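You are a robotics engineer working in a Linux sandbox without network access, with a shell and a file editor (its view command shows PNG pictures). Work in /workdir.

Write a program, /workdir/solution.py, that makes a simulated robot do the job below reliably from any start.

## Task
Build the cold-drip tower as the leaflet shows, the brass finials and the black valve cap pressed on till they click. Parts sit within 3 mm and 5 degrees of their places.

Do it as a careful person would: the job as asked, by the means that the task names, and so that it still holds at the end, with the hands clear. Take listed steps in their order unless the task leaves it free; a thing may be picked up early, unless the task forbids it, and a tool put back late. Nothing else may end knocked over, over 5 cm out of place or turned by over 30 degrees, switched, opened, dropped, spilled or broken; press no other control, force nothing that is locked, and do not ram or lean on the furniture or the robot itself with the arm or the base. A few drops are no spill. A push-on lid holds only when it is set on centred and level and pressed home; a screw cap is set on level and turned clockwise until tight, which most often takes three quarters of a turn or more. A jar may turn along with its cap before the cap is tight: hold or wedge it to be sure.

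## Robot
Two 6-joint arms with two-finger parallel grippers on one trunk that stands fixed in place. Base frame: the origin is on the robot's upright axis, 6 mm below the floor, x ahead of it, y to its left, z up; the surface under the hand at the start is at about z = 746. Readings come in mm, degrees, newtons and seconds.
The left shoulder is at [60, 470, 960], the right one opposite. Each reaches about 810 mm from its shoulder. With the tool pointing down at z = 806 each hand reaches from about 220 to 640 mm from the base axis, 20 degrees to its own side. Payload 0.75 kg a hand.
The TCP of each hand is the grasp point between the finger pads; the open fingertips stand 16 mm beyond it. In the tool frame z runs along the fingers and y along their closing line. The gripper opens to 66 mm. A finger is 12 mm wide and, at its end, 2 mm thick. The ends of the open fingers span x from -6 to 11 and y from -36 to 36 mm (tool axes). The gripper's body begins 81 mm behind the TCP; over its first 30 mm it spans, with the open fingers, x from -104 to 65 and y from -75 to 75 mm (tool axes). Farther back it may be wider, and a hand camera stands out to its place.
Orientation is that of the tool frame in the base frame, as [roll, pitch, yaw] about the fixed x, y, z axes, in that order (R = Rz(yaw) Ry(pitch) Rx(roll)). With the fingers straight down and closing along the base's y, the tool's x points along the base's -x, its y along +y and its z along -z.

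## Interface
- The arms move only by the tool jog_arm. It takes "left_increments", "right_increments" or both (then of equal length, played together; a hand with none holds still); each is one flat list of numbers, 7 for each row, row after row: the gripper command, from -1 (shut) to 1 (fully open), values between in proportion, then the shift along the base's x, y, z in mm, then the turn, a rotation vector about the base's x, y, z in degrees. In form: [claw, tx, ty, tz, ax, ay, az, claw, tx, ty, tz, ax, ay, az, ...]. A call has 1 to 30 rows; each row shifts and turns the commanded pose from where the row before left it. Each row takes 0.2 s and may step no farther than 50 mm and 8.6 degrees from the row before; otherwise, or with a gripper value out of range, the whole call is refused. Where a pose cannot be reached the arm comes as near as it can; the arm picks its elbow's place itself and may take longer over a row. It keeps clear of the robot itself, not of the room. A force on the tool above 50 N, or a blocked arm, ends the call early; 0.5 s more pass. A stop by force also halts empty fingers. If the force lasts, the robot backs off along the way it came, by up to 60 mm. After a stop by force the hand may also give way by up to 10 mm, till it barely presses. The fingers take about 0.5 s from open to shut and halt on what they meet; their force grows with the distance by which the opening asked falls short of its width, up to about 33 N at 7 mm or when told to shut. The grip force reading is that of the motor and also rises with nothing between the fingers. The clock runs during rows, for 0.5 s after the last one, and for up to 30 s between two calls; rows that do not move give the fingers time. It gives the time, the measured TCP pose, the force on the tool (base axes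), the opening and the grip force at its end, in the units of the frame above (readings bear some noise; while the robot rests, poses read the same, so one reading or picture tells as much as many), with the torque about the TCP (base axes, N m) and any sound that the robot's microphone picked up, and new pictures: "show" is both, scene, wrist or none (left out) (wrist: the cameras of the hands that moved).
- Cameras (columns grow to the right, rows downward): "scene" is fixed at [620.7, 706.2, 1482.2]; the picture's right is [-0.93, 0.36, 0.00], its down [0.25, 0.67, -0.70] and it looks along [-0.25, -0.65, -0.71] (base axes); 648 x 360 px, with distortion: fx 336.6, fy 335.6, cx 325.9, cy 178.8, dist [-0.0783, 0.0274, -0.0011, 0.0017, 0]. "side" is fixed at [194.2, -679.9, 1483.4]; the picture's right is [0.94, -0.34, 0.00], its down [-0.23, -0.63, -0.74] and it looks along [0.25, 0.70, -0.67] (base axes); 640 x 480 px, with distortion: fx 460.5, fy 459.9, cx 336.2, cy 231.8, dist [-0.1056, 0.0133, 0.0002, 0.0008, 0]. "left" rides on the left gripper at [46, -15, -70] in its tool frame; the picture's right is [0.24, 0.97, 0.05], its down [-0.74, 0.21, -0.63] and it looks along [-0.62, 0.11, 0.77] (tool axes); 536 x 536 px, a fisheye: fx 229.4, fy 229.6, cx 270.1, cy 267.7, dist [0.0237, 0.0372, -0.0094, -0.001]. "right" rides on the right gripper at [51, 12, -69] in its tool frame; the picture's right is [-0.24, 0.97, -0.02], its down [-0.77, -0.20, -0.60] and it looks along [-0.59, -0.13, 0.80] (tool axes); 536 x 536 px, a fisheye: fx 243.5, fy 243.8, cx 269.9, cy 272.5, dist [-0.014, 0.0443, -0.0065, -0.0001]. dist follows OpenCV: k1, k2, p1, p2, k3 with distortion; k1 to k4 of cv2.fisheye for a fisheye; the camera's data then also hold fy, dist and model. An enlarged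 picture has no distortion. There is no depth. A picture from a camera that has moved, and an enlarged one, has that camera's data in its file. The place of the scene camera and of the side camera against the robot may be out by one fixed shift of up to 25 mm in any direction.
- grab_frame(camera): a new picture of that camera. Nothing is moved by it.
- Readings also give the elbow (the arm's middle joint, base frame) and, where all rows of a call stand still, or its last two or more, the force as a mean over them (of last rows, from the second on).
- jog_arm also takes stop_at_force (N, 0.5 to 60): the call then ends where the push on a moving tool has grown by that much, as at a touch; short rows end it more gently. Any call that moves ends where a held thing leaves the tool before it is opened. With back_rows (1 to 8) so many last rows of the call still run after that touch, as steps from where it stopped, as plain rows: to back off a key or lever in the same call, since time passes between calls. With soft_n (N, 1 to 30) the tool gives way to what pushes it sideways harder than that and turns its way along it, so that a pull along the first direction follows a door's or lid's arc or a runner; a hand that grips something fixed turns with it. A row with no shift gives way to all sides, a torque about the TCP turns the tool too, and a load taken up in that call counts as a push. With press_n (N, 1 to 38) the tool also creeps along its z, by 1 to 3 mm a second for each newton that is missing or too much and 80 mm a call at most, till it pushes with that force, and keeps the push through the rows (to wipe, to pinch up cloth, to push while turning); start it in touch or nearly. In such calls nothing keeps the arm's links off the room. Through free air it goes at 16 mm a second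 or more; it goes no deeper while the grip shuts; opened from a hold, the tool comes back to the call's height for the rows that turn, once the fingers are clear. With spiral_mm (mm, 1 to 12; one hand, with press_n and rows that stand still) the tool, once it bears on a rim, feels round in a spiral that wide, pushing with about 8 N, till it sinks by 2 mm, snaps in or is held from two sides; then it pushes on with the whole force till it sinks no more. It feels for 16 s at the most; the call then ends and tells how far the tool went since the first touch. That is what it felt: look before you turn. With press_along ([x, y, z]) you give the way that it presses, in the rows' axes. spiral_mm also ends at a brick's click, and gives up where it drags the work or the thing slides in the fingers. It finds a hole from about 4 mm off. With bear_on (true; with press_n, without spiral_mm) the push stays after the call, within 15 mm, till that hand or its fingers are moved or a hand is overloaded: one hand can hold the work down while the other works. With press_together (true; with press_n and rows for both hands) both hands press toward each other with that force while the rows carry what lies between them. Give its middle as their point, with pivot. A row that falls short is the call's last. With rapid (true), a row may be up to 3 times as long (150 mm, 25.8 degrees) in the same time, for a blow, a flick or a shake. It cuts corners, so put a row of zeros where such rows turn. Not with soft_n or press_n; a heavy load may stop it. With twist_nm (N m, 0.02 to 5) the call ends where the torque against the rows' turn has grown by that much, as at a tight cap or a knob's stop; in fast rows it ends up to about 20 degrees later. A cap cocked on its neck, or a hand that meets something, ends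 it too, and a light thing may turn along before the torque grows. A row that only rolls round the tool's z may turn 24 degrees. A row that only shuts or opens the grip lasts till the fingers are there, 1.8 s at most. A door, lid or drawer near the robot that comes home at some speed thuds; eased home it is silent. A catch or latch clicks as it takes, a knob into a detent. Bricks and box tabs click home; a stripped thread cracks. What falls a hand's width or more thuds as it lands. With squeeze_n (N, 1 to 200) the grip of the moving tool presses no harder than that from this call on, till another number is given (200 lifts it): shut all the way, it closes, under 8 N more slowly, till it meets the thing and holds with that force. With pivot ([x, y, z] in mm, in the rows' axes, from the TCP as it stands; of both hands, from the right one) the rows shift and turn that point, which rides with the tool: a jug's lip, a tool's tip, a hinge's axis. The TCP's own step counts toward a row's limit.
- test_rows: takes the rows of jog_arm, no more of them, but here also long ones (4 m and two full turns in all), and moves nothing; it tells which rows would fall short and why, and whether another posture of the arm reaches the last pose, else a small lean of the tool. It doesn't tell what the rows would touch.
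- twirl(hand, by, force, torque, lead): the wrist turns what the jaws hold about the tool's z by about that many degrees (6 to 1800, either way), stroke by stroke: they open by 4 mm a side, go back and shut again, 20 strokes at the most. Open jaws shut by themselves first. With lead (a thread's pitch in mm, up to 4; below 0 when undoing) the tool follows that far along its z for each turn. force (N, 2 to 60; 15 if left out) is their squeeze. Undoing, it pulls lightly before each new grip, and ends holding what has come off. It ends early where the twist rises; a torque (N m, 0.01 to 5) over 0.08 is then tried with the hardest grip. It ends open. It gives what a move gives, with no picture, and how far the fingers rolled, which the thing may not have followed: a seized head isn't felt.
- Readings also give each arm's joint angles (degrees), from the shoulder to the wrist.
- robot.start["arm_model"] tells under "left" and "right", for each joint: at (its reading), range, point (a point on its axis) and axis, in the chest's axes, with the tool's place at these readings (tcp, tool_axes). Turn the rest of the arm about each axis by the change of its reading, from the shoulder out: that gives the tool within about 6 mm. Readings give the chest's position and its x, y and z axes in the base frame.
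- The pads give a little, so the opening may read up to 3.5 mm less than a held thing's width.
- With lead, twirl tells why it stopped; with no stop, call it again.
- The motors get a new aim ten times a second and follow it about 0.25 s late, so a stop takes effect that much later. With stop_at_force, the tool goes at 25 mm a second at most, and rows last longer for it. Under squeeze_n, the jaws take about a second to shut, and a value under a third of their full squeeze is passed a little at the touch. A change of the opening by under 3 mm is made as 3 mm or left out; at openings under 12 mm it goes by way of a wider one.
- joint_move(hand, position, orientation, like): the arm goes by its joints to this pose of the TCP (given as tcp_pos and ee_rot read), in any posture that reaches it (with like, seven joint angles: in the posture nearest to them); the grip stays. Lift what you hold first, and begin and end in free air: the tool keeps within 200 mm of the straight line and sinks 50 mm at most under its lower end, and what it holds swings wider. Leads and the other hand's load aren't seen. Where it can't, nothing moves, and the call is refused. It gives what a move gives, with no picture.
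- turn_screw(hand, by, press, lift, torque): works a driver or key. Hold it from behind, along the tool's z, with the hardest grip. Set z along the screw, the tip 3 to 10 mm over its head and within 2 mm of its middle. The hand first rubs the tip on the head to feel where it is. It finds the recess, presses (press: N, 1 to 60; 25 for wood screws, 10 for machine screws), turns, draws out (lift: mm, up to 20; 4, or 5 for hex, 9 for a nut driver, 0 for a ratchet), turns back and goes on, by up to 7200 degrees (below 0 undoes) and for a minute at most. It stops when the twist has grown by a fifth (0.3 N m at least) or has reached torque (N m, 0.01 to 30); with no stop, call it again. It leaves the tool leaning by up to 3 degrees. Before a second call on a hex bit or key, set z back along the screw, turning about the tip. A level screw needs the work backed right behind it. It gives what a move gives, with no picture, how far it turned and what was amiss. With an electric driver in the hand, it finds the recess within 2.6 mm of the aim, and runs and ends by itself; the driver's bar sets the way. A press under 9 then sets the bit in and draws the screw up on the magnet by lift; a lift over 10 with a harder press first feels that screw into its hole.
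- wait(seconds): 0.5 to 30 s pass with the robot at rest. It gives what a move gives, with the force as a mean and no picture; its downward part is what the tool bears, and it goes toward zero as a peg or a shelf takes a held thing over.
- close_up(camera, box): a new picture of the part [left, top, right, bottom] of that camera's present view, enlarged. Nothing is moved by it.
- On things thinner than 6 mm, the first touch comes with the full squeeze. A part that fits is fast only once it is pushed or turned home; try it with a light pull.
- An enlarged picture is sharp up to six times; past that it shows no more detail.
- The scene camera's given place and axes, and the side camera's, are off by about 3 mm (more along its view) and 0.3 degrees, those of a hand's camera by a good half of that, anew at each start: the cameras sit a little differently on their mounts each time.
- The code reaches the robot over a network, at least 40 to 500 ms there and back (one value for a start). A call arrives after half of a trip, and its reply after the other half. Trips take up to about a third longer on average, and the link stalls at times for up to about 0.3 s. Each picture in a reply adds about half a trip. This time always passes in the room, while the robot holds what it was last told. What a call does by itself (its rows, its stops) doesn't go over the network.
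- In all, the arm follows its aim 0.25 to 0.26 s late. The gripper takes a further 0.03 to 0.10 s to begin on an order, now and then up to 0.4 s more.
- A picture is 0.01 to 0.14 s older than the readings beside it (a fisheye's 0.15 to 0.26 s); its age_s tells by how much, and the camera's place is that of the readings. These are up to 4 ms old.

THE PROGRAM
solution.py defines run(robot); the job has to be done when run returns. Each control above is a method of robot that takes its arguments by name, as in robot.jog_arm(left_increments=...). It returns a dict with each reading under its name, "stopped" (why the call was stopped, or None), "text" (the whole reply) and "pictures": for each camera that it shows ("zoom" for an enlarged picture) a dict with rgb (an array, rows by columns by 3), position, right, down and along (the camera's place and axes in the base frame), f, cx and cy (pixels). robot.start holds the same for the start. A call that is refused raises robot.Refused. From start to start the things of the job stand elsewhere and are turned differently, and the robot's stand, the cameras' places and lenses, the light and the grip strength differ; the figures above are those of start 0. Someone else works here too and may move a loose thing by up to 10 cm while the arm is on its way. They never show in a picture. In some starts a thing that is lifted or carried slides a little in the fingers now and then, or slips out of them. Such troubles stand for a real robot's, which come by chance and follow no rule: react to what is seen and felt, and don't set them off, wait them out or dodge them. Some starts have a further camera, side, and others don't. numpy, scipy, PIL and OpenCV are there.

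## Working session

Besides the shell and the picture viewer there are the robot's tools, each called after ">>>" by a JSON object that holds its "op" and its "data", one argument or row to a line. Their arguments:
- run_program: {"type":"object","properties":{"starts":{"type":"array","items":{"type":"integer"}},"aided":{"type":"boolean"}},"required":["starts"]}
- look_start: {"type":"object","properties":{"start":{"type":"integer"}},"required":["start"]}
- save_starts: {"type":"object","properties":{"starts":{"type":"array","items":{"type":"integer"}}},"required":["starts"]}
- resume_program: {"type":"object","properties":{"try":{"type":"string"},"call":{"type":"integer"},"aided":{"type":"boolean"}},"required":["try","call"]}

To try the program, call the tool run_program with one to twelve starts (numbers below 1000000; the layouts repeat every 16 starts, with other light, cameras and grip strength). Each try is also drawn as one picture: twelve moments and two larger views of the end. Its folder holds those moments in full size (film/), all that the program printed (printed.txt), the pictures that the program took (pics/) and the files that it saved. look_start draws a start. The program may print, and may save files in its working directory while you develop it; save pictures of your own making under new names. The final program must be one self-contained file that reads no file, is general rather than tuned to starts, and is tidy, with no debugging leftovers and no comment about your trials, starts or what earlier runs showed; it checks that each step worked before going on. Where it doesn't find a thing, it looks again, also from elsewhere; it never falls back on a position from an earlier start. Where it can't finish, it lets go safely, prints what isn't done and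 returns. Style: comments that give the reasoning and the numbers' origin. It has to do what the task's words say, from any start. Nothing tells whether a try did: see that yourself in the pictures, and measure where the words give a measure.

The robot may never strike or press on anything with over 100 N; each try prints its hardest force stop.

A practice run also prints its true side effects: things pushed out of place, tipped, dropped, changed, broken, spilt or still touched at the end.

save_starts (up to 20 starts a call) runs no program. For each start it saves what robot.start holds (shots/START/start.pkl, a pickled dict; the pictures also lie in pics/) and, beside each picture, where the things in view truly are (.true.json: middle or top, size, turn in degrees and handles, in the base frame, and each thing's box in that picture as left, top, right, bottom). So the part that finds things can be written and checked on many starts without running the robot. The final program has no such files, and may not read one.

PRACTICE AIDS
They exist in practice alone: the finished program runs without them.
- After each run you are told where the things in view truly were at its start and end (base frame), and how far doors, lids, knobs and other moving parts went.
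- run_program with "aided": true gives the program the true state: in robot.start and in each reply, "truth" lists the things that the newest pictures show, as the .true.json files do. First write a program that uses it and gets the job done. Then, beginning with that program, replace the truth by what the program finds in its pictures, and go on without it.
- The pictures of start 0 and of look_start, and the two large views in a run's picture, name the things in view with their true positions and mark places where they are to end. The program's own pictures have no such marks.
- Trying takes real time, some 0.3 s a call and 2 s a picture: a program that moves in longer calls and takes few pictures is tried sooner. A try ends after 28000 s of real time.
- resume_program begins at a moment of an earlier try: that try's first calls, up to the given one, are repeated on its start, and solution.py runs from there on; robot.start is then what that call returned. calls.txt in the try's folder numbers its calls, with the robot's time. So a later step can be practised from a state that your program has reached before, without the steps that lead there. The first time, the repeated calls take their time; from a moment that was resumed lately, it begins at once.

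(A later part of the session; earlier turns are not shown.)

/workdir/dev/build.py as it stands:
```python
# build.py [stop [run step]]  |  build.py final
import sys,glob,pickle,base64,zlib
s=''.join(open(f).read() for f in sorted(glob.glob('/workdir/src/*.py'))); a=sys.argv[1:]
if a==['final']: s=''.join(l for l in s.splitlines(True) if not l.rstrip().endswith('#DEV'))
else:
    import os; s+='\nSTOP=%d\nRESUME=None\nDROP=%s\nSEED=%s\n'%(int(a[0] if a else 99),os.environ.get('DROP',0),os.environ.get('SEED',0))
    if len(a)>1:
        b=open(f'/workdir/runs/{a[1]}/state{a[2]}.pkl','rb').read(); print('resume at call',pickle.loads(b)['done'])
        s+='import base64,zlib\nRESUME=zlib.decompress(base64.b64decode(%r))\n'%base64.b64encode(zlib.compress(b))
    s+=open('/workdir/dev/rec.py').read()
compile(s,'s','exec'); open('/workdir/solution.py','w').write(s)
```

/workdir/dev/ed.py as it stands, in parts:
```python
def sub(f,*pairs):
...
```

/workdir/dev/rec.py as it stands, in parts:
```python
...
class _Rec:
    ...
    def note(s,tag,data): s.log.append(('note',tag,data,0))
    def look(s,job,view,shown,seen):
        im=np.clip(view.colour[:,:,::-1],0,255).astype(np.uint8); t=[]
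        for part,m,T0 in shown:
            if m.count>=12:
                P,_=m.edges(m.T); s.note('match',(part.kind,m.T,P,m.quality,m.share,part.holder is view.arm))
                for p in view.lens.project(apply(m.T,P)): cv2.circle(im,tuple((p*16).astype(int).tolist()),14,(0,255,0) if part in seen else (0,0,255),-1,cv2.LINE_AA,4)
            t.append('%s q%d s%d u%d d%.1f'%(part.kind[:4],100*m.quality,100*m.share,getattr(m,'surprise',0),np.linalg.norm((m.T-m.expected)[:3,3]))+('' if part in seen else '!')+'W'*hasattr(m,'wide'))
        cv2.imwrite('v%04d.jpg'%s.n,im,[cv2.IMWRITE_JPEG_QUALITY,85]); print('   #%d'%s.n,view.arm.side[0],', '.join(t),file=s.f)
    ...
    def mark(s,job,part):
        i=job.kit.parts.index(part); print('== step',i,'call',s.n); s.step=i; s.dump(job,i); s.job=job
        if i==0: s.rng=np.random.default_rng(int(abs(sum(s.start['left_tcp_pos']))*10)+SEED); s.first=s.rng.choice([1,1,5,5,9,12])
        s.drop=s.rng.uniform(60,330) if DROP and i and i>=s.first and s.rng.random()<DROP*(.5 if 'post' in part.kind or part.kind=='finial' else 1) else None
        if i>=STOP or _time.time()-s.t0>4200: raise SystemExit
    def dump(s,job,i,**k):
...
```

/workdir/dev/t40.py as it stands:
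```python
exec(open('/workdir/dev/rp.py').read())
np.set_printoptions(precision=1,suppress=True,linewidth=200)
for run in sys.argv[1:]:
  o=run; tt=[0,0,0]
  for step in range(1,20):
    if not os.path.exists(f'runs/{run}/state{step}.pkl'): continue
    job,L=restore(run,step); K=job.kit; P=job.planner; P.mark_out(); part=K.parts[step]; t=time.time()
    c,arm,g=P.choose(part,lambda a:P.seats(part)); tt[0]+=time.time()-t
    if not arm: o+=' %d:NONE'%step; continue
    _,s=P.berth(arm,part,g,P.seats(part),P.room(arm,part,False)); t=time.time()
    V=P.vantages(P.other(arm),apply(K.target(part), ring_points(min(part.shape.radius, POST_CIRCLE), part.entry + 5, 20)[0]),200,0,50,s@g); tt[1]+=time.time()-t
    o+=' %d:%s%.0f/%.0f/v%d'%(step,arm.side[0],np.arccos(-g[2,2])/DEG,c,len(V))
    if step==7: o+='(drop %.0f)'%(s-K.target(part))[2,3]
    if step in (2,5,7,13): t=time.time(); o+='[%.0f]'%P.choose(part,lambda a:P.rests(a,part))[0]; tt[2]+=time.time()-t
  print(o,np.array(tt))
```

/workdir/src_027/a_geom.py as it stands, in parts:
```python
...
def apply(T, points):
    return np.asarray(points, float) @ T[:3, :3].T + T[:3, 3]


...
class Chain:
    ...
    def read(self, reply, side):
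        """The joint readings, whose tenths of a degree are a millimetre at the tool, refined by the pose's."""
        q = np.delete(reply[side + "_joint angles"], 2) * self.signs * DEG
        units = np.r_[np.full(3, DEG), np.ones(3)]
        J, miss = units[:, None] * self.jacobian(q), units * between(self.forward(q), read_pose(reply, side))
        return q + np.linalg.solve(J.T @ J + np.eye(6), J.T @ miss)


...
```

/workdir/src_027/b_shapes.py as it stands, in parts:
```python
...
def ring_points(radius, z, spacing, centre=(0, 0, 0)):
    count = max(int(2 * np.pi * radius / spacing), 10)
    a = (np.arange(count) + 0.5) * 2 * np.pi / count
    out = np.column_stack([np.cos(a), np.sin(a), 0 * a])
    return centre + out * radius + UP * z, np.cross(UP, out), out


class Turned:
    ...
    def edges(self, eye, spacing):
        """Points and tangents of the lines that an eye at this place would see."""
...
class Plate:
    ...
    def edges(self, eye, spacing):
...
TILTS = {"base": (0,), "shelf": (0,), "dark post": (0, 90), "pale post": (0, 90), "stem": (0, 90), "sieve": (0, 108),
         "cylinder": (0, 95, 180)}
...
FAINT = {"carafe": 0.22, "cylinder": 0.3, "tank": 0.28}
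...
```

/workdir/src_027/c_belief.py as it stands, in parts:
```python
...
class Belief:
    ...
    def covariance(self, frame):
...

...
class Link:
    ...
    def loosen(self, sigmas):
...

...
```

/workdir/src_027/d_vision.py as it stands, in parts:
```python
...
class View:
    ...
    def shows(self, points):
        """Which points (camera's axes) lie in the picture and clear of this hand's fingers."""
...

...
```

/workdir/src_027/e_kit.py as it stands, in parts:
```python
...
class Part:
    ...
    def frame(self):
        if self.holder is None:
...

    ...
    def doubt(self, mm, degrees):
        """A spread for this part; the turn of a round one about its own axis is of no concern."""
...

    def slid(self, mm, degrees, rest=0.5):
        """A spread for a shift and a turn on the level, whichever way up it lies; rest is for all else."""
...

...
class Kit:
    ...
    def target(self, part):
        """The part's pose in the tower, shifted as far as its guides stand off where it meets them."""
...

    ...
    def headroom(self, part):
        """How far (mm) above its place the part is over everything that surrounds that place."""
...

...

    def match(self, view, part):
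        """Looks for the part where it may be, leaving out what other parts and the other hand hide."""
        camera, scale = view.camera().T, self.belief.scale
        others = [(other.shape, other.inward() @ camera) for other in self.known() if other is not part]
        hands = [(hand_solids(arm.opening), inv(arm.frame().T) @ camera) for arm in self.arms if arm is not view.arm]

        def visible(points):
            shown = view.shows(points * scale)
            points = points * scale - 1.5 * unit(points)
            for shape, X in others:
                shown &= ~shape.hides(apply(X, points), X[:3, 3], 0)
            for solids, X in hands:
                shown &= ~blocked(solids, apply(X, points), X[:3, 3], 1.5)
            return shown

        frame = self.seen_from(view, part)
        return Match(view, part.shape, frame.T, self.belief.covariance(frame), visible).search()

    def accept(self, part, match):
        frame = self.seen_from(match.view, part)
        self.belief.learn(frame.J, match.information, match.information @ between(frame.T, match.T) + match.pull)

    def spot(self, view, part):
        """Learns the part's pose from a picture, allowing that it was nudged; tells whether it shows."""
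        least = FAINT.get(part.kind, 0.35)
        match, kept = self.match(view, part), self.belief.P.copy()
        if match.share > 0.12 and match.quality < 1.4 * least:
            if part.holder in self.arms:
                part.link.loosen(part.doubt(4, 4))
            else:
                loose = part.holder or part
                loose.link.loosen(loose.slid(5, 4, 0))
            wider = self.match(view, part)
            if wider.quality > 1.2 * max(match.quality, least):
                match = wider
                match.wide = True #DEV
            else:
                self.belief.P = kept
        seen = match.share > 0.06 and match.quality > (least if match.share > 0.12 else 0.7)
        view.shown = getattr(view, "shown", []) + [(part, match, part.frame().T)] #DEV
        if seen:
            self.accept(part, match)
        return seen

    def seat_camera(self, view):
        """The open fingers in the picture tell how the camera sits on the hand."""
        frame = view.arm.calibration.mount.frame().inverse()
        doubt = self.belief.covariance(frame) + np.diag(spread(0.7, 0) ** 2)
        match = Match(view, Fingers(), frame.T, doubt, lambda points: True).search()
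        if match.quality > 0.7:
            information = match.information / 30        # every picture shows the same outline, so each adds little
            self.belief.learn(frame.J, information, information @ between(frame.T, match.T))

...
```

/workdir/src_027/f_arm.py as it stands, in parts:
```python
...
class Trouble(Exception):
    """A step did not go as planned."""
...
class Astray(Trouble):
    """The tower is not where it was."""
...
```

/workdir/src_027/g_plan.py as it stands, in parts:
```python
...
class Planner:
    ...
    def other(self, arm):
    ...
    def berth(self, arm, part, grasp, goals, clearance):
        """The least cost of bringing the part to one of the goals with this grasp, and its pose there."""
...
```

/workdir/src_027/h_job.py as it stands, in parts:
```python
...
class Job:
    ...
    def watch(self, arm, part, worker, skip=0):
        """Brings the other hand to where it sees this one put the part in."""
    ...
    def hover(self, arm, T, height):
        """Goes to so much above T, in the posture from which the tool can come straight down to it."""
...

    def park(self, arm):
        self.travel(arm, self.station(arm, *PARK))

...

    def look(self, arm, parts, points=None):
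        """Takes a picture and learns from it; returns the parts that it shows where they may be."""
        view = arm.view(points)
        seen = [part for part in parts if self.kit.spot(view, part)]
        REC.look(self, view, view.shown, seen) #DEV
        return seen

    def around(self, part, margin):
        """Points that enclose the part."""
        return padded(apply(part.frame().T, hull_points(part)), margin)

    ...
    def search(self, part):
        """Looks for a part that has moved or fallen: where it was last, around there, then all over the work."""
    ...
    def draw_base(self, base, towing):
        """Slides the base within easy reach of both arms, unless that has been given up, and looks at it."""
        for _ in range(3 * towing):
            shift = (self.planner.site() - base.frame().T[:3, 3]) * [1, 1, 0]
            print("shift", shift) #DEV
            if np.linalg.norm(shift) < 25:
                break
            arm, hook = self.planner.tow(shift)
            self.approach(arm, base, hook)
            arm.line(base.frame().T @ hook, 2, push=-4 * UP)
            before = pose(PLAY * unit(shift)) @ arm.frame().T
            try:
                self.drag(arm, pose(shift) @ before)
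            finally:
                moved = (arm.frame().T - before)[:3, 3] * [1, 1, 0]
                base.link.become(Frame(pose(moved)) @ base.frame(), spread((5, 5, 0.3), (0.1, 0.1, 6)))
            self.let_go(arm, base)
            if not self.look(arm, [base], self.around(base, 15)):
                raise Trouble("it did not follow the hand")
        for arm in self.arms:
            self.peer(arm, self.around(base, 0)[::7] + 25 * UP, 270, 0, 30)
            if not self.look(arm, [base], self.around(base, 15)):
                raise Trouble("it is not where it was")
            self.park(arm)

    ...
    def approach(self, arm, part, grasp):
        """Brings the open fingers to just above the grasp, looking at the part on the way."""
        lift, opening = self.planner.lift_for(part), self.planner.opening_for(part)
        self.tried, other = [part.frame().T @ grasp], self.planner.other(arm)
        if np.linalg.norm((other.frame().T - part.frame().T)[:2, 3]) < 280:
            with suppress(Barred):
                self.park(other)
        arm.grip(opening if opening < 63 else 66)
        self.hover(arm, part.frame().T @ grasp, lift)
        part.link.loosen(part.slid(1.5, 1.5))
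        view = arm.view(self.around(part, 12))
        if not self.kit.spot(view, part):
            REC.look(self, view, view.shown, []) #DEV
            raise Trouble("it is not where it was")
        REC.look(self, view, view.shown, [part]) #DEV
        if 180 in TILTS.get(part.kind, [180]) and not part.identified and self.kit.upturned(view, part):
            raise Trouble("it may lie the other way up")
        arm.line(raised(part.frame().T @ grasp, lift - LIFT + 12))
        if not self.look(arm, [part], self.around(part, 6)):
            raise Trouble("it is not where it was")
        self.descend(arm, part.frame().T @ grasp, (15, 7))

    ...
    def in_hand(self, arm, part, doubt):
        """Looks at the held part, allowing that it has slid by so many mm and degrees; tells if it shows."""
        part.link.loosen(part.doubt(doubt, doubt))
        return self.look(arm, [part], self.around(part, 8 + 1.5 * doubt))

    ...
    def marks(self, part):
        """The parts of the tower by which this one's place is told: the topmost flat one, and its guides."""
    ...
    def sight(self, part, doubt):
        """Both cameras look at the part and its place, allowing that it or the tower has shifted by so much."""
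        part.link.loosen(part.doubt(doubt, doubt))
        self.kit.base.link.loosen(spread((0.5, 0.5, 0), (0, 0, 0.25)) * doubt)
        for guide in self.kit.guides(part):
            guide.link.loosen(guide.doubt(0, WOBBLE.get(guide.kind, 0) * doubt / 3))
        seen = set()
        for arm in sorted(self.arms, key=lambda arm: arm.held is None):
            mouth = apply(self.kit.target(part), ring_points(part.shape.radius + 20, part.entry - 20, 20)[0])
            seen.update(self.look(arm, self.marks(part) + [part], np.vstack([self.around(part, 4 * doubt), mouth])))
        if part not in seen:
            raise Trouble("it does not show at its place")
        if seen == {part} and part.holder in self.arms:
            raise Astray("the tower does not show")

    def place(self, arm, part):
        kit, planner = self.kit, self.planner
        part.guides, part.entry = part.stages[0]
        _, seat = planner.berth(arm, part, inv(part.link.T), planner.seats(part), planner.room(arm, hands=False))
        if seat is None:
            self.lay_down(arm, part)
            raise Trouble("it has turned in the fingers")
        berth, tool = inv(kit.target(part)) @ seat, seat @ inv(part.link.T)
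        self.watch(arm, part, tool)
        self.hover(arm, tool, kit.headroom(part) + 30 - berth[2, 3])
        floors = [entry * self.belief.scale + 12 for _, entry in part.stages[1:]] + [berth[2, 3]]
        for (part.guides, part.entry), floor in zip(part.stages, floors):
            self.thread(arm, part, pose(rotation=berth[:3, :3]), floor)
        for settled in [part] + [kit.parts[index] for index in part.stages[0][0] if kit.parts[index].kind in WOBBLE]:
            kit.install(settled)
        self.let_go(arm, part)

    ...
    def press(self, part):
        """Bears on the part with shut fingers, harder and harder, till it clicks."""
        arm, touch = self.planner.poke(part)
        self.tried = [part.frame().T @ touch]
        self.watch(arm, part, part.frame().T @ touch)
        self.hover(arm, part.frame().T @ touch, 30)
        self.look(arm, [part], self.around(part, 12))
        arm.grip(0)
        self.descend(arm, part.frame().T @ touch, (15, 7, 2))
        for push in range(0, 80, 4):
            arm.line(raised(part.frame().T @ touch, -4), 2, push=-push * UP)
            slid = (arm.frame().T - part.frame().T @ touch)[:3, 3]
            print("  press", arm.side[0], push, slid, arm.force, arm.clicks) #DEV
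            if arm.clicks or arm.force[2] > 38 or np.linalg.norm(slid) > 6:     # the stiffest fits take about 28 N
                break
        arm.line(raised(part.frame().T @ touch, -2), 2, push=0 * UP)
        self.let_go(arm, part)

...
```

```bash
cd /workdir && cat > /tmp/e4.py <<'E'
exec(open('/workdir/dev/ed.py').read())
sub('src/e_kit.py',
'''    def match(self, view, part):
        """Looks for the part where it may be, leaving out what other parts and the other hand hide."""
''','''    def lay(self, view, part):
        """Lays the part on the picture where it is thought to be, leaving out what other parts and the other hand hide."""
''',
'''self.belief.covariance(frame), visible).search()
''','''self.belief.covariance(frame), visible)

    def match(self, view, part):
        return self.lay(view, part).search()

    def share(self, view, part):
        """How much of the part's outline is in sight."""
        match = self.lay(view, part)
        match.edges(match.T)
        return match.share
''',
('    def spot(self, view, part):','        seen = match.share > 0.06'),'''    def spot(self, view, part, nudged):
        """Learns the part's pose from a picture and tells whether it shows; it or the base may have been nudged."""
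        least = FAINT.get(part.kind, 0.35)
        match, kept = self.match(view, part), self.belief.P.copy()
        if nudged and match.share > (0.12 if nudged is part else 0.3) and match.quality < 1.4 * least:
            nudged.link.loosen(part.doubt(4, 4) if part.holder in self.arms else nudged.slid(5, 4, 0))
            wider = self.match(view, part)
            if wider.quality > 1.2 * max(match.quality, least if nudged is part else 0.5):
                match = wider
                match.wide = True #DEV
            else:
                self.belief.P = kept
''',
'''    def seat_camera(self, view):''','''    def spot_tower(self, view, marks):
        """Learns where the tower is from these parts of it; tells whether any shows.

        A sliver of a part fits many an edge, so those that show most come first and narrow the search for the rest.
        """
        seen = False
        for mark in sorted(marks, key=lambda mark: -self.share(view, mark) * (1 + isinstance(mark.shape, Plate))):
            seen |= self.spot(view, mark, None if seen else self.base)
        return seen

    def seat_camera(self, view):''')
sub('src/h_job.py',
('    def look(self, arm, parts, points=None):','    def around('),'''    def look(self, arm, part, margin):
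        """Takes an enlarged picture of the part and learns from it; returns it if the part shows where it may be."""
        view = arm.view(self.around(part, margin))
        seen = self.kit.spot(view, part, part)
        REC.look(self, view) #DEV
        return view if seen else None

''',
'''            if not self.look(arm, [base], self.around(base, 15)):
                raise Trouble("it did not follow''','''            if not self.look(arm, base, 15):
                raise Trouble("it did not follow''',
'self.look(arm, [base], self.around(base, 15))','self.look(arm, base, 15)',
('        view = arm.view(self.around(part, 12))\n','        if 180 in TILTS'),'''        view = self.look(arm, part, 12)
        if not view:
            raise Trouble("it is not where it was")
''',
'self.look(arm, [part], self.around(part, 6))','self.look(arm, part, 6)',
'self.look(arm, [part], self.around(part, 8 + 1.5 * doubt))','self.look(arm, part, 8 + 1.5 * doubt)',
('        seen = set()\n','    def place('),'''        part_shows = tower_shows = False
        for arm in sorted(self.arms, key=lambda arm: arm.held is None):
            mouth = apply(self.kit.target(part), ring_points(part.shape.radius + 20, part.entry - 20, 20)[0])
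            view = arm.view(np.vstack([self.around(part, 4 * doubt), mouth]))
            tower_shows |= self.kit.spot_tower(view, self.marks(part))
            part_shows |= self.kit.spot(view, part, part)
            REC.look(self, view) #DEV
        if not part_shows:
            raise Trouble("it does not show at its place")
        if not tower_shows and part.holder in self.arms:
            raise Astray("the tower does not show")

''',
'''        self.watch(arm, part, tool)
        self.hover(arm, tool, kit.headroom(part) + 30 - berth[2, 3])
''','''        self.present(arm, part, tool, kit.headroom(part) + 30 - berth[2, 3])
''',
'''        self.watch(arm, part, part.frame().T @ touch)
        self.hover(arm, part.frame().T @ touch, 30)
        self.look(arm, [part], self.around(part, 12))
''','''        self.present(arm, part, part.frame().T @ touch, 30)
        self.look(arm, part, 12)
''',
'''    def park(self, arm):''','''    def present(self, arm, part, T, height):
        """Hovers over the part's place with the other hand watching, even if that had to make way meanwhile."""
        self.watch(arm, part, T)
        posture = self.planner.other(arm).q
        self.hover(arm, T, height)
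        if (self.planner.other(arm).q != posture).any():
            self.watch(arm, part, T)

    def park(self, arm):''')
sub('src/e_kit.py','[(part, match, part.frame().T)] #DEV','[(part, match, seen)] #DEV')
E
python3 /tmp/e4.py; sed -n 25,32p dev/rec.py | cut -c1-250; grep -n "REC\.\|shown" src/e_kit.py | cut -c1-200; sed -n '/def calibrate/,$p' src/e_kit.py | sed -n '/def find(/,$p'
```

```text
    def identified(s,job,part,views,T):
        print('   offer',T[:3,3],T[:3,2],*getattr(s,'ev',[])); s.ev=[]; n=s.n
        for i,v in enumerate(views):
            s.n=n-len(views)+1+i
            if part.found: s.look(job,v,[(part,job.kit.match(v,part),T)],[part])
            else: cv2.imwrite('v%04d.jpg'%s.n,np.clip(v.colour[:,:,::-1],0,255).astype(np.uint8))
        if part.found: print('  found',part.frame().T[:3,3],part.frame().T[:3,2])
    def search(s,job,part,place,views): s.dump(job,'S%d'%s.n,part=job.kit.parts.index(part),place=place,count=len(views))
91:            shown = view.shows(points * scale)
94:                shown &= ~shape.hides(apply(X, points), X[:3, 3], 0)
96:                shown &= ~blocked(solids, apply(X, points), X[:3, 3], 1.5)
97:            return shown
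128:        view.shown = getattr(view, "shown", []) + [(part, match, seen)] #DEV
357:                    REC.offer(T, propped, match, lengths[-1]) #DEV
    def find(self, views, parts):
        """Finds round parts that stand upright; places are shared out so that they are best explained."""
        offers = [(*offer, kind) for kind in {part.kind for part in parts} for offer in self.candidates(views, kind)]
        places = []
        for merit, T, kind in sorted(offers, key=lambda offer: -offer[0]):
            near = [claims for U, radius, claims in places if np.linalg.norm((T - U)[:2, 3]) < 1.2 * radius + 8]
            if near:
                near[0].setdefault(kind, (merit, T))
            else:
                places.append((T, SHAPES[kind].radius, {kind: (merit, T)}))
        gains = np.reshape([max(claims.get(part.kind, [0])[0] - 0.55, 0) for part in parts for _, _, claims in places],
                           (len(parts), len(places)))
        for row, column in zip(*linear_sum_assignment(gains, maximize=True)):
            if gains[row, column]:
                self.put(parts[row], places[column][2][parts[row].kind][1], parts[row].doubt(1.5, 1))
```

```bash
cd /workdir && cat > /tmp/e5.py <<'E'
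exec(open('/workdir/dev/ed.py').read())
sub('src/e_kit.py','if wider.quality > 1.2 * max(match.quality, least if nudged is part else 0.5):','if wider.quality > 1.7 * least:')
sub('dev/rec.py','def look(s,job,view,shown,seen):','def look(s,job,view,shown=None):','for part,m,T0 in shown:','for part,m,ok in shown or view.shown:',
'(0,255,0) if part in seen else','(0,255,0) if ok else',"('' if part in seen else '!')","('' if ok else '!')",
's.look(job,v,[(part,job.kit.match(v,part),T)],[part])','s.look(job,v,[(part,job.kit.match(v,part),True)])',
'_time.time()-s.t0>4200','_time.time()-s.t0>7000')
E
python3 /tmp/e5.py; grep -n "^FAINT" src/*.py; grep -B3 -A8 "#76 r" runs/027_start38/trace.txt | tr -s ' ' | cut -c1-150; for s in 36 57 61; do grep -A9 "other way up" runs/027_start$s/trace.txt | grep -E "TROUBLE|offer|found|cost" | tr -s ' ' | cut -c1-130; done
```

```text
src/b_shapes.py:254:FAINT = {"carafe": 0.22, "cylinder": 0.3, "tank": 0.28}
 #73 r base q83 s100 u1 d0.5
== step 1 call 74
carafe right lean 25 cost 0.7 inf
 #76 r cara q41 s86 u27 d28.0W
 #78 r cara q61 s100 u1 d0.4
 at grasp [ 0.4 0.3 -0.3]
 opening 47.1 of 48.4
 #84 r cara q55 s85 u0 d0.7
 #89 r base q63 s80 u0 d0.3, cara q60 s85 u0 d0.2
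 #90 l base q79 s89 u1 d1.6, cara q42 s78 u3 d0.6
 miss [-2.1 0.3 28.4] tilt [-0.4 -0.1]
 #92 r base q64 s80 u0 d0.3, cara q59 s86 u0 d0.1
TROUBLE finial it may lie the other way up 663
 offer [555.2 132.2 756.1] [ 0. -0. 1.] 71 85 72 84 54 58 60 33
 found [554.1 132.1 756.7] [0. 0. 1.]
finial left lean 40 cost 5.6 inf
TROUBLE cap it may lie the other way up 833
 offer [ 607.8 -465.2 742.2] [ 0. -0. 1.] 81 80 81 80 62 59 62 56
 found [ 609.2 -466.9 741.9] [-0. -0. 1.]
cap right lean 35 cost 3.4 inf
TROUBLE cap it may lie the other way up 905
 offer [ 603.7 -298.3 753.3] [0. 0. 1.] 80 82 81 82 56 60 59 45
 found [ 606.1 -298.7 753.1] [ 0. -0. 1.]
cap right lean 50 cost 4.0 inf
TROUBLE cap it may lie the other way up 852
 offer [ 400.4 -357.1 751.5] [0. 0. 1.] 79 78 77 73 54 57 48 58
 found [ 403.2 -356.1 751.5] [-0. 0. 1.]
cap right lean 30 cost 2.0 inf
```

```bash
cd /workdir && DROP=0.4 SEED=3 python3 dev/build.py && python3 -c "import ast;ast.parse(open('solution.py').read())" && python3 dev/t40.py 027_start42 2>&1 | tail -3 | cut -c1-200
```

```text
027_start42 1:r30/1/v36 2:l25/1/v32[13] 3:l30/2/v32 4:l25/1/v31 5:l15/1/v33[2] 6:r30/1/v60 7:l30/7/v60(drop 3)[4] 8:r25/1/v63 9:l30/1/v60 10:l35/1/v62 11:l30/1/v52 12:r30/1/v93 13:l50/2/v59[1] 14:l10/
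```

>>> {"op": "run_program", "data": {
  "starts": [50,53,55,58,60,62,63,64,65],
  "aided": true
}}

```text
start 50: the program ran to its end; ended at 1845 s after 924 calls; force stops 0; side effects: none; picture: runs/028_start50/film.png
truly, at the start (base frame, mm): drip tower base middle [520.0, 74.0, 748.0], turned -85.0 degrees; dark post middle [597.0, 465.0, 812.0], turned 163.0 degrees; pale post middle [545.0, 451.0, 815.0], turned 127.0 degrees; dark post middle [599.0, 406.0, 812.0], turned -108.0 degrees; pale post middle [535.0, 403.0, 815.0], turned -109.0 degrees; dark post middle [601.0, 347.0, 812.0], turned -23.0 degrees; pale post middle [533.0, 366.0, 815.0], turned -100.0 degrees; tower shelf middle [400.0, 387.0, 770.0], turned -88.0 degrees; tower shelf middle [402.0, -259.0, 770.0], turned -95.0 degrees; drip carafe middle [571.0, -214.0, 794.0], turned 136.0 degrees; grounds cylinder middle [456.0, -82.0, 790.0], turned 98.0 degrees; drip sieve middle [588.0, 260.0, 783.0], turned 18.0 degrees; shower dish middle [610.0, -317.0, 762.0], turned -27.0 degrees; water tank middle [574.0, -104.0, 798.0], turned -66.0 degrees; valve stem middle [528.0, 296.0, 800.0], turned 76.0 degrees; tank lid middle [336.0, -128.0, 761.0], turned -130.0 degrees
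truly, at the end (base frame, mm): drip tower base middle [414.0, 71.0, 748.0], turned -84.0 degrees; dark post middle [467.0, 76.0, 817.0], turned 118.0 degrees; pale post middle [356.0, 126.0, 936.0], turned 89.0 degrees; dark post middle [368.0, 4.0, 817.0], turned -158.0 degrees; pale post middle [368.0, 4.0, 936.0], turned -157.0 degrees; dark post middle [356.0, 126.0, 817.0], turned -61.0 degrees; pale post middle [467.0, 76.0, 936.0], turned -170.0 degrees; tower shelf middle [415.0, 70.0, 868.0], turned -84.0 degrees; tower shelf middle [415.0, 70.0, 980.0], turned -85.0 degrees; drip carafe middle [397.0, 69.0, 798.0], turned 167.0 degrees; grounds cylinder middle [398.0, 68.0, 893.0], turned 111.0 degrees; drip sieve middle [399.0, 67.0, 891.0], turned -16.0 degrees; shower dish middle [397.0, 68.0, 934.0], turned 26.0 degrees; water tank middle [398.0, 68.0, 1018.0], turned -44.0 degrees; valve stem middle [398.0, 69.0, 1037.0], turned 25.0 degrees; tank lid middle [399.0, 68.0, 1066.0], turned -106.0 degrees
[]
n16 rip sieve 3.3/0.5 tank lid 2.8/-1.0
step 19 real 3552

start 53: the program ran to its end; ended at 2169 s after 1113 calls; force stops 0; side effects: none; picture: runs/028_start53/film.png
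truly, at the start (base frame, mm): drip tower base middle [467.0, -9.0, 762.0], turned -71.0 degrees; dark post middle [533.0, 367.0, 823.0], turned -117.0 degrees; pale post middle [467.0, 338.0, 825.0], turned -44.0 degrees; dark post middle [544.0, 313.0, 823.0], turned 16.0 degrees; pale post middle [477.0, 286.0, 825.0], turned -99.0 degrees; dark post middle [556.0, 258.0, 823.0], turned 9.0 degrees; pale post middle [479.0, 250.0, 825.0], turned 142.0 degrees; tower shelf middle [378.0, 278.0, 781.0], turned -166.0 degrees; tower shelf middle [383.0, -340.0, 783.0], turned -90.0 degrees; drip carafe middle [564.0, -179.0, 805.0], turned -131.0 degrees; grounds cylinder middle [469.0, -183.0, 801.0], turned -97.0 degrees; drip sieve middle [566.0, 167.0, 795.0], turned 16.0 degrees; shower dish middle [358.0, -165.0, 775.0], turned 127.0 degrees; water tank middle [535.0, -293.0, 809.0], turned -7.0 degrees; valve stem middle [496.0, 199.0, 812.0], turned -156.0 degrees; tank lid middle [553.0, -499.0, 758.0], turned -51.0 degrees
truly, at the end (base frame, mm): drip tower base middle [413.0, -5.0, 762.0], turned -70.0 degrees; dark post middle [461.0, 12.0, 827.0], turned -155.0 degrees; pale post middle [461.0, 13.0, 940.0], turned -84.0 degrees; dark post middle [386.0, -77.0, 827.0], turned -45.0 degrees; pale post middle [347.0, 33.0, 940.0], turned -121.0 degrees; dark post middle [347.0, 33.0, 827.0], turned -34.0 degrees; pale post middle [386.0, -76.0, 940.0], turned 110.0 degrees; tower shelf middle [395.0, -26.0, 875.0], turned 170.0 degrees; tower shelf middle [414.0, -4.0, 982.0], turned -70.0 degrees; drip carafe middle [398.0, -10.0, 809.0], turned -107.0 degrees; grounds cylinder middle [398.0, -9.0, 900.0], turned -80.0 degrees; drip sieve middle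 [398.0, -9.0, 897.0], turned -48.0 degrees; shower dish middle [399.0, -9.0, 938.0], turned 135.0 degrees; water tank middle [399.0, -10.0, 1018.0], turned 26.0 degrees; valve stem middle [400.0, -10.0, 1036.0], turned 150.0 degrees; tank lid middle [400.0, -9.0, 1064.0], turned 43.0 degrees
['a cap is on, but was not heard to click']
n16 tank lid 3.1/-0.0 alve stem 2.7/1.1
step 19 real 4614

start 55: the program ran to its end; ended at 1780 s after 912 calls; force stops 0; side effects: none; picture: runs/028_start55/film.png
truly, at the start (base frame, mm): drip tower base middle [436.0, -61.0, 742.0], turned -86.0 degrees; dark post middle [510.0, 386.0, 800.0], turned 5.0 degrees; pale post middle [435.0, 355.0, 802.0], turned -116.0 degrees; dark post middle [517.0, 334.0, 800.0], turned -70.0 degrees; pale post middle [480.0, 323.0, 802.0], turned -37.0 degrees; dark post middle [525.0, 281.0, 800.0], turned 69.0 degrees; pale post middle [469.0, 287.0, 802.0], turned 21.0 degrees; tower shelf middle [340.0, 276.0, 762.0], turned -158.0 degrees; tower shelf middle [448.0, -372.0, 761.0], turned -172.0 degrees; drip carafe middle [562.0, -202.0, 783.0], turned 150.0 degrees; grounds cylinder middle [479.0, -257.0, 779.0], turned 94.0 degrees; drip sieve middle [507.0, 179.0, 773.0], turned 107.0 degrees; shower dish middle [376.0, -233.0, 754.0], turned -15.0 degrees; water tank middle [607.0, -306.0, 787.0], turned -175.0 degrees; valve stem middle [465.0, 228.0, 789.0], turned 165.0 degrees; tank lid middle [559.0, -498.0, 738.0], turned 73.0 degrees
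truly, at the end (base frame, mm): drip tower base middle [403.0, 9.0, 742.0], turned -85.0 degrees; dark post middle [351.0, 61.0, 804.0], turned -29.0 degrees; pale post middle [351.0, 61.0, 911.0], turned -127.0 degrees; dark post middle [360.0, -49.0, 804.0], turned -124.0 degrees; pale post middle [360.0, -49.0, 911.0], turned -78.0 degrees; dark post middle [451.0, 13.0, 804.0], turned 34.0 degrees; pale post middle [451.0, 13.0, 911.0], turned -43.0 degrees; tower shelf middle [381.0, -6.0, 850.0], turned 155.0 degrees; tower shelf middle [403.0, 10.0, 951.0], turned -85.0 degrees; drip carafe middle [386.0, 8.0, 787.0], turned -177.0 degrees; grounds cylinder middle [386.0, 8.0, 873.0], turned 127.0 degrees; drip sieve middle [386.0, 9.0, 870.0], turned 77.0 degrees; shower dish middle [385.0, 8.0, 909.0], turned 4.0 degrees; water tank middle [387.0, 10.0, 985.0], turned -137.0 degrees; valve stem middle [387.0, 10.0, 1002.0], turned 81.0 degrees; tank lid middle [388.0, 9.0, 1028.0], turned 161.0 degrees
[]
n16 ater tank 2.4/-1.1 alve stem 2.4/0.8
step 19 real 3216

start 58: the program ran to its end; ended at 2133 s after 1054 calls; force stops 0; side effects: none; picture: runs/028_start58/film.png
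truly, at the start (base frame, mm): drip tower base middle [515.0, -5.0, 748.0], turned -77.0 degrees; dark post middle [678.0, 383.0, 812.0], turned -59.0 degrees; pale post middle [603.0, 412.0, 815.0], turned 88.0 degrees; dark post middle [675.0, 324.0, 812.0], turned -14.0 degrees; pale post middle [615.0, 299.0, 815.0], turned 153.0 degrees; dark post middle [672.0, 265.0, 812.0], turned 20.0 degrees; pale post middle [586.0, 255.0, 815.0], turned 112.0 degrees; tower shelf middle [488.0, 327.0, 771.0], turned -49.0 degrees; tower shelf middle [448.0, -348.0, 771.0], turned -82.0 degrees; drip carafe middle [615.0, -293.0, 794.0], turned -108.0 degrees; grounds cylinder middle [489.0, -161.0, 790.0], turned -119.0 degrees; drip sieve middle [666.0, 174.0, 783.0], turned 112.0 degrees; shower dish middle [568.0, -398.0, 762.0], turned 30.0 degrees; water tank middle [597.0, -154.0, 798.0], turned 60.0 degrees; valve stem middle [594.0, 221.0, 801.0], turned -130.0 degrees; tank lid middle [391.0, -175.0, 761.0], turned -171.0 degrees
truly, at the end (base frame, mm): drip tower base middle [478.0, 10.0, 748.0], turned -77.0 degrees; dark post middle [440.0, -61.0, 817.0], turned -127.0 degrees; pale post middle [531.0, 22.0, 936.0], turned 48.0 degrees; dark post middle [530.0, 22.0, 817.0], turned -67.0 degrees; pale post middle [414.0, 59.0, 936.0], turned 89.0 degrees; dark post middle [413.0, 59.0, 817.0], turned -1.0 degrees; pale post middle [440.0, -61.0, 936.0], turned 127.0 degrees; tower shelf middle [478.0, 10.0, 868.0], turned -77.0 degrees; tower shelf middle [478.0, 11.0, 981.0], turned -78.0 degrees; drip carafe middle [461.0, 8.0, 798.0], turned -76.0 degrees; grounds cylinder middle [461.0, 7.0, 894.0], turned -104.0 degrees; drip sieve middle [460.0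, 7.0, 891.0], turned 28.0 degrees; shower dish middle [461.0, 8.0, 934.0], turned 68.0 degrees; water tank middle [461.0, 7.0, 1019.0], turned 79.0 degrees; valve stem middle [461.0, 7.0, 1037.0], turned 13.0 degrees; tank lid middle [461.0, 8.0, 1067.0], turned -162.0 degrees
[]
n16 dark post 1.4/1.7 ower dish 2.0/-0.8
step 19 real 3768

start 60: the program ran to its end; ended at 716 s after 349 calls; force stops 0; side effects: tower sieve was dropped, not set down; picture: runs/028_start60/film.png
truly, at the start (base frame, mm): drip tower base middle [522.0, -82.0, 752.0], turned -8.0 degrees; dark post middle [611.0, 282.0, 812.0], turned 110.0 degrees; pale post middle [566.0, 285.0, 814.0], turned 111.0 degrees; dark post middle [611.0, 227.0, 812.0], turned -89.0 degrees; pale post middle [532.0, 236.0, 814.0], turned 22.0 degrees; dark post middle [611.0, 172.0, 812.0], turned 46.0 degrees; pale post middle [565.0, 152.0, 814.0], turned 84.0 degrees; tower shelf middle [436.0, 234.0, 773.0], turned -88.0 degrees; tower shelf middle [361.0, -442.0, 773.0], turned -132.0 degrees; drip carafe middle [572.0, -270.0, 795.0], turned -107.0 degrees; grounds cylinder middle [440.0, -280.0, 791.0], turned -33.0 degrees; drip sieve middle [595.0, 97.0, 784.0], turned 37.0 degrees; shower dish middle [310.0, -246.0, 765.0], turned -26.0 degrees; water tank middle [532.0, -406.0, 798.0], turned 61.0 degrees; valve stem middle [541.0, 127.0, 801.0], turned -114.0 degrees; tank lid middle [549.0, -487.0, 764.0], turned -165.0 degrees
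truly, at the end (base frame, mm): drip tower base middle [411.0, -55.0, 752.0], turned -10.0 degrees; dark post middle [459.0, -113.0, 816.0], turned 62.0 degrees; pale post middle [566.0, 285.0, 814.0], turned 111.0 degrees; dark post middle [420.0, -6.0, 816.0], turned -119.0 degrees; pale post middle [532.0, 236.0, 814.0], turned 22.0 degrees; dark post middle [346.0, -94.0, 816.0], turned 30.0 degrees; pale post middle [565.0, 152.0, 814.0], turned 84.0 degrees; tower shelf middle [421.0, -82.0, 864.0], turned -130.0 degrees; tower shelf middle [361.0, -442.0, 773.0], turned -132.0 degrees; drip carafe middle [409.0, -70.0, 799.0], turned -80.0 degrees; grounds cylinder middle [408.0, -71.0, 888.0], turned -11.0 degrees; drip sieve middle [645.0, 74.0, 760.0], turned 89.0 degrees; shower dish middle [310.0, -246.0, 765.0], turned -26.0 degrees; water tank middle [532.0, -406.0, 798.0], turned 61.0 degrees; valve stem middle [541.0, 127.0, 801.0], turned -114.0 degrees; tank lid middle [549.0, -487.0, 764.0], turned -165.0 degrees
['sieve (no hand can take it and put it in)']
n16 tank lid 439.0/-286.8 ater tank 357.0/-208.2
step 7 real 1133

start 62: the program ran to its end; ended at 1802 s after 867 calls; force stops 0; side effects: none; picture: runs/028_start62/film.png
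truly, at the start (base frame, mm): drip tower base middle [515.0, -5.0, 750.0], turned -122.0 degrees; dark post middle [612.0, 381.0, 811.0], turned 91.0 degrees; pale post middle [566.0, 392.0, 814.0], turned -158.0 degrees; dark post middle [602.0, 326.0, 811.0], turned -121.0 degrees; pale post middle [548.0, 355.0, 814.0], turned -113.0 degrees; dark post middle [592.0, 270.0, 811.0], turned 54.0 degrees; pale post middle [544.0, 260.0, 814.0], turned 32.0 degrees; tower shelf middle [413.0, 350.0, 771.0], turned -101.0 degrees; tower shelf middle [339.0, -312.0, 771.0], turned -95.0 degrees; drip carafe middle [543.0, -197.0, 794.0], turned 3.0 degrees; grounds cylinder middle [427.0, -182.0, 790.0], turned 127.0 degrees; drip sieve middle [576.0, 165.0, 783.0], turned 159.0 degrees; shower dish middle [333.0, -150.0, 763.0], turned -138.0 degrees; water tank middle [531.0, -286.0, 797.0], turned 117.0 degrees; valve stem middle [513.0, 238.0, 800.0], turned 175.0 degrees; tank lid middle [456.0, -465.0, 746.0], turned -115.0 degrees
truly, at the end (base frame, mm): drip tower base middle [417.0, 2.0, 750.0], turned -127.0 degrees; dark post middle [342.0, -15.0, 816.0], turned 35.0 degrees; pale post middle [411.0, 79.0, 929.0], turned 162.0 degrees; dark post middle [458.0, -28.0, 816.0], turned -157.0 degrees; pale post middle [458.0, -28.0, 929.0], turned -170.0 degrees; dark post middle [411.0, 79.0, 816.0], turned 25.0 degrees; pale post middle [342.0, -15.0, 929.0], turned -16.0 degrees; tower shelf middle [417.0, 2.0, 864.0], turned -126.0 degrees; tower shelf middle [418.0, 2.0, 971.0], turned -126.0 degrees; drip carafe middle [404.0, 12.0, 798.0], turned 29.0 degrees; grounds cylinder middle [404.0, 13.0, 889.0], turned 143.0 degrees; drip sieve middle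 [405.0, 11.0, 886.0], turned 58.0 degrees; shower dish middle [405.0, 13.0, 928.0], turned -125.0 degrees; water tank middle [405.0, 13.0, 1008.0], turned 150.0 degrees; valve stem middle [404.0, 13.0, 1025.0], turned 119.0 degrees; tank lid middle [405.0, 12.0, 1054.0], turned -61.0 degrees
[]
n16 dark post 0.9/1.9 ater tank 1.7/-1.2
step 19 real 3456

start 63: the program ran to its end; ended at 2257 s after 1046 calls; force stops 0; side effects: tower lid on the floor; picture: runs/028_start63/film.png
truly, at the start (base frame, mm): drip tower base middle [445.0, 23.0, 749.0], turned 110.0 degrees; dark post middle [569.0, 476.0, 805.0], turned 43.0 degrees; pale post middle [504.0, 479.0, 807.0], turned 138.0 degrees; dark post middle [580.0, 426.0, 805.0], turned -83.0 degrees; pale post middle [496.0, 408.0, 807.0], turned -100.0 degrees; dark post middle [591.0, 375.0, 805.0], turned 67.0 degrees; pale post middle [544.0, 347.0, 807.0], turned -33.0 degrees; tower shelf middle [423.0, 368.0, 769.0], turned -76.0 degrees; tower shelf middle [450.0, -258.0, 769.0], turned -67.0 degrees; drip carafe middle [654.0, -263.0, 789.0], turned 120.0 degrees; grounds cylinder middle [534.0, -109.0, 785.0], turned -32.0 degrees; drip sieve middle [610.0, 274.0, 779.0], turned -107.0 degrees; shower dish middle [597.0, -310.0, 761.0], turned -38.0 degrees; water tank middle [614.0, -112.0, 792.0], turned 159.0 degrees; valve stem middle [536.0, 320.0, 795.0], turned -97.0 degrees; tank lid middle [413.0, -142.0, 761.0], turned 28.0 degrees
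truly, at the end (base frame, mm): drip tower base middle [444.0, 24.0, 749.0], turned 111.0 degrees; dark post middle [468.0, 90.0, 809.0], turned -4.0 degrees; pale post middle [469.0, 91.0, 913.0], turned 94.0 degrees; dark post middle [506.0, -10.0, 809.0], turned -127.0 degrees; pale post middle [401.0, 8.0, 913.0], turned -147.0 degrees; dark post middle [401.0, 7.0, 809.0], turned 26.0 degrees; pale post middle [507.0, -10.0, 913.0], turned -129.0 degrees; tower shelf middle [470.0, 20.0, 854.0], turned -129.0 degrees; tower shelf middle [461.0, 45.0, 952.0], turned -10.0 degrees; drip carafe middle [458.0, 30.0, 793.0], turned 152.0 degrees; grounds cylinder middle [458.0, 29.0, 876.0], turned -20.0 degrees; drip sieve middle [458.0, 29.0, 874.0], turned -155.0 degrees; shower dish middle [458.0, 30.0, 912.0], turned 7.0 degrees; water tank middle [459.0, 31.0, 985.0], turned -21.0 degrees; valve stem middle [458.0, 31.0, 1002.0], turned -169.0 degrees; tank lid middle [-1932.0, -764.0, 6.0], turned 165.0 degrees
['lid (it is nowhere to be seen)']
n16 tank lid 2518.6/-1022.3 ater tank 1.6/-1.6
step 18 real 4059

start 64: the program ran to its end; ended at 1388 s after 646 calls; force stops 0; side effects: none; picture: runs/028_start64/film.png
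truly, at the start (base frame, mm): drip tower base middle [481.0, 73.0, 757.0], turned 71.0 degrees; dark post middle [501.0, 466.0, 813.0], turned 48.0 degrees; pale post middle [427.0, 460.0, 815.0], turned 156.0 degrees; dark post middle [507.0, 415.0, 813.0], turned -68.0 degrees; pale post middle [443.0, 390.0, 815.0], turned 86.0 degrees; dark post middle [513.0, 364.0, 813.0], turned 170.0 degrees; pale post middle [435.0, 350.0, 815.0], turned -112.0 degrees; tower shelf middle [336.0, 385.0, 777.0], turned -83.0 degrees; tower shelf middle [478.0, -255.0, 777.0], turned -66.0 degrees; drip carafe middle [556.0, -80.0, 797.0], turned -130.0 degrees; grounds cylinder middle [483.0, -114.0, 793.0], turned -163.0 degrees; drip sieve middle [495.0, 282.0, 787.0], turned -176.0 degrees; shower dish middle [401.0, -145.0, 769.0], turned 62.0 degrees; water tank middle [592.0, -157.0, 800.0], turned 13.0 degrees; valve stem middle [454.0, 315.0, 803.0], turned 12.0 degrees; tank lid middle [500.0, -391.0, 754.0], turned 46.0 degrees
truly, at the end (base frame, mm): drip tower base middle [379.0, 27.0, 757.0], turned 78.0 degrees; dark post middle [434.0, 69.0, 817.0], turned -1.0 degrees; pale post middle [334.0, 37.0, 920.0], turned -46.0 degrees; dark post middle [412.0, -34.0, 817.0], turned -119.0 degrees; pale post middle [435.0, 69.0, 920.0], turned 79.0 degrees; dark post middle [334.0, 36.0, 817.0], turned 126.0 degrees; pale post middle [435.0, 350.0, 815.0], turned -112.0 degrees; tower shelf middle [398.0, 9.0, 861.0], turned -162.0 degrees; tower shelf middle [478.0, -255.0, 777.0], turned -66.0 degrees; drip carafe middle [393.0, 25.0, 801.0], turned -113.0 degrees; grounds cylinder middle [394.0, 24.0, 883.0], turned -147.0 degrees; drip sieve middle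 [394.0, 24.0, 881.0], turned 142.0 degrees; shower dish middle [395.0, 25.0, 918.0], turned 78.0 degrees; water tank middle [592.0, -157.0, 800.0], turned 13.0 degrees; valve stem middle [454.0, 315.0, 803.0], turned 12.0 degrees; tank lid middle [500.0, -391.0, 754.0], turned 46.0 degrees
['pale post (no hand can take it and put it in)']
n16 tank lid 428.2/-279.8 alve stem 297.3/-204.1
step 11 real 2299

start 65: the program ran to its end; ended at 1872 s after 939 calls; force stops 0; side effects: none; picture: runs/028_start65/film.png
truly, at the start (base frame, mm): drip tower base middle [443.0, -42.0, 743.0], turned -90.0 degrees; dark post middle [606.0, 317.0, 799.0], turned 31.0 degrees; pale post middle [534.0, 323.0, 802.0], turned 133.0 degrees; dark post middle [603.0, 265.0, 799.0], turned -165.0 degrees; pale post middle [519.0, 261.0, 802.0], turned 168.0 degrees; dark post middle [599.0, 213.0, 799.0], turned -124.0 degrees; pale post middle [527.0, 208.0, 802.0], turned 27.0 degrees; tower shelf middle [438.0, 257.0, 761.0], turned -7.0 degrees; tower shelf middle [336.0, -388.0, 762.0], turned 81.0 degrees; drip carafe middle [501.0, -243.0, 783.0], turned -133.0 degrees; grounds cylinder middle [404.0, -237.0, 780.0], turned -154.0 degrees; drip sieve middle [596.0, 100.0, 773.0], turned 144.0 degrees; shower dish middle [338.0, -212.0, 755.0], turned -26.0 degrees; water tank middle [473.0, -390.0, 787.0], turned 150.0 degrees; valve stem middle [530.0, 174.0, 789.0], turned 46.0 degrees; tank lid middle [512.0, -499.0, 744.0], turned -179.0 degrees
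truly, at the end (base frame, mm): drip tower base middle [396.0, -3.0, 743.0], turned -88.0 degrees; dark post middle [351.0, -59.0, 804.0], turned -14.0 degrees; pale post middle [444.0, -1.0, 909.0], turned 99.0 degrees; dark post middle [443.0, -1.0, 804.0], turned 172.0 degrees; pale post middle [347.0, 50.0, 909.0], turned 136.0 degrees; dark post middle [347.0, 50.0, 804.0], turned -157.0 degrees; pale post middle [351.0, -59.0, 909.0], turned 7.0 degrees; tower shelf middle [396.0, -3.0, 849.0], turned -88.0 degrees; tower shelf middle [373.0, -18.0, 948.0], turned 152.0 degrees; drip carafe middle [380.0, -4.0, 787.0], turned -105.0 degrees; grounds cylinder middle [379.0, -4.0, 871.0], turned -123.0 degrees; drip sieve middle [380.0, -3.0, 869.0], turned 102.0 degrees; shower dish middle [379.0, -3.0, 907.0], turned -15.0 degrees; water tank middle [380.0, -5.0, 982.0], turned -171.0 degrees; valve stem middle [380.0, -4.0, 998.0], turned -171.0 degrees; tank lid middle [380.0, -5.0, 1024.0], turned -68.0 degrees
[]
n16 tank lid 1.5/-1.3 ater tank 1.5/-1.2
step 19 real 3694
```

```bash
cd /workdir; for s in 50 53 55 58 60 62 63 64 65; do echo "== $s stuck: $(grep '^stuck' runs/028_start$s/trace.txt | sed 's/stuck //; s/ \[.*//' | uniq -c | tr -s ' \n' ' ') :: $(grep -E "TROUBLE|missing \['" runs/028_start$s/trace.txt | sed 's/; the comm.*measured one//; s/TROUBLE //; s/stopped in row.*hand): //; s/can take it and put it in//' | tr '\n' ';')"; done; grep -E "d[1-9][0-9]\.[0-9]W" runs/028_start*/trace.txt | sed 's/runs.//; s/.trace.txt//' | tr -s ' ' | cut -c1-165
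```

```text
== 50 stuck:  1 cylinder 1 finial  :: shelf dropped 457;finial it is not where it was 626;finial dropped 659;lid dropped 802;
== 53 stuck:  10 shelf  :: shelf dropped 234;shelf it does not go in 365;sieve it is not where it was 422;finial dropped 716;stem dropped 867;stem no free way 905;
== 55 stuck:  :: cylinder the held thing left the tool 251;pale post dropped 409;pale post dropped 476;shelf dropped 541;stem dropped 736;stem the held thing left the tool 772;
== 58 stuck:  :: base the arm was blocked (hand on something outside) 57;shelf dropped 216;sieve dropped 317;sieve the arm fell short 320;dish dropped 386;pale post dropped 437;pale post dropped 499;pale post it is not where it was 551;shelf dropped 616;finial dropped 761;stem dropped 855;cap it may lie the other way up 957;
== 60 stuck:  :: sieve dropped 323;sieve the arm fell short 326;sieve no hand  347;
== 62 stuck:  :: sieve it is not where it was 273;pale post dropped 439;shelf dropped 506;
== 63 stuck:  4 dark post 2 dish 1 pale post  :: pale post it sits off its place 448;shelf the held thing left the tool 538;finial dropped 648;tank dropped 755;lid it is not where it was 850;lid dropped 892;lid it is nowhere to be seen 1043;
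== 64 stuck:  :: dish it is not where it was 308;dish dropped 343;pale post dropped 427;pale post it is not where it was 485;pale post no hand  617;pale post no hand  643;
== 65 stuck:  :: dish dropped 316;finial dropped 500;stem dropped 736;lid it is not where it was 795;lid dropped 818;
028_start55: #73 r cara q40 s87 u25 d27.1W
028_start63: #594 l fini q84 s82 u9 d12.0W
```

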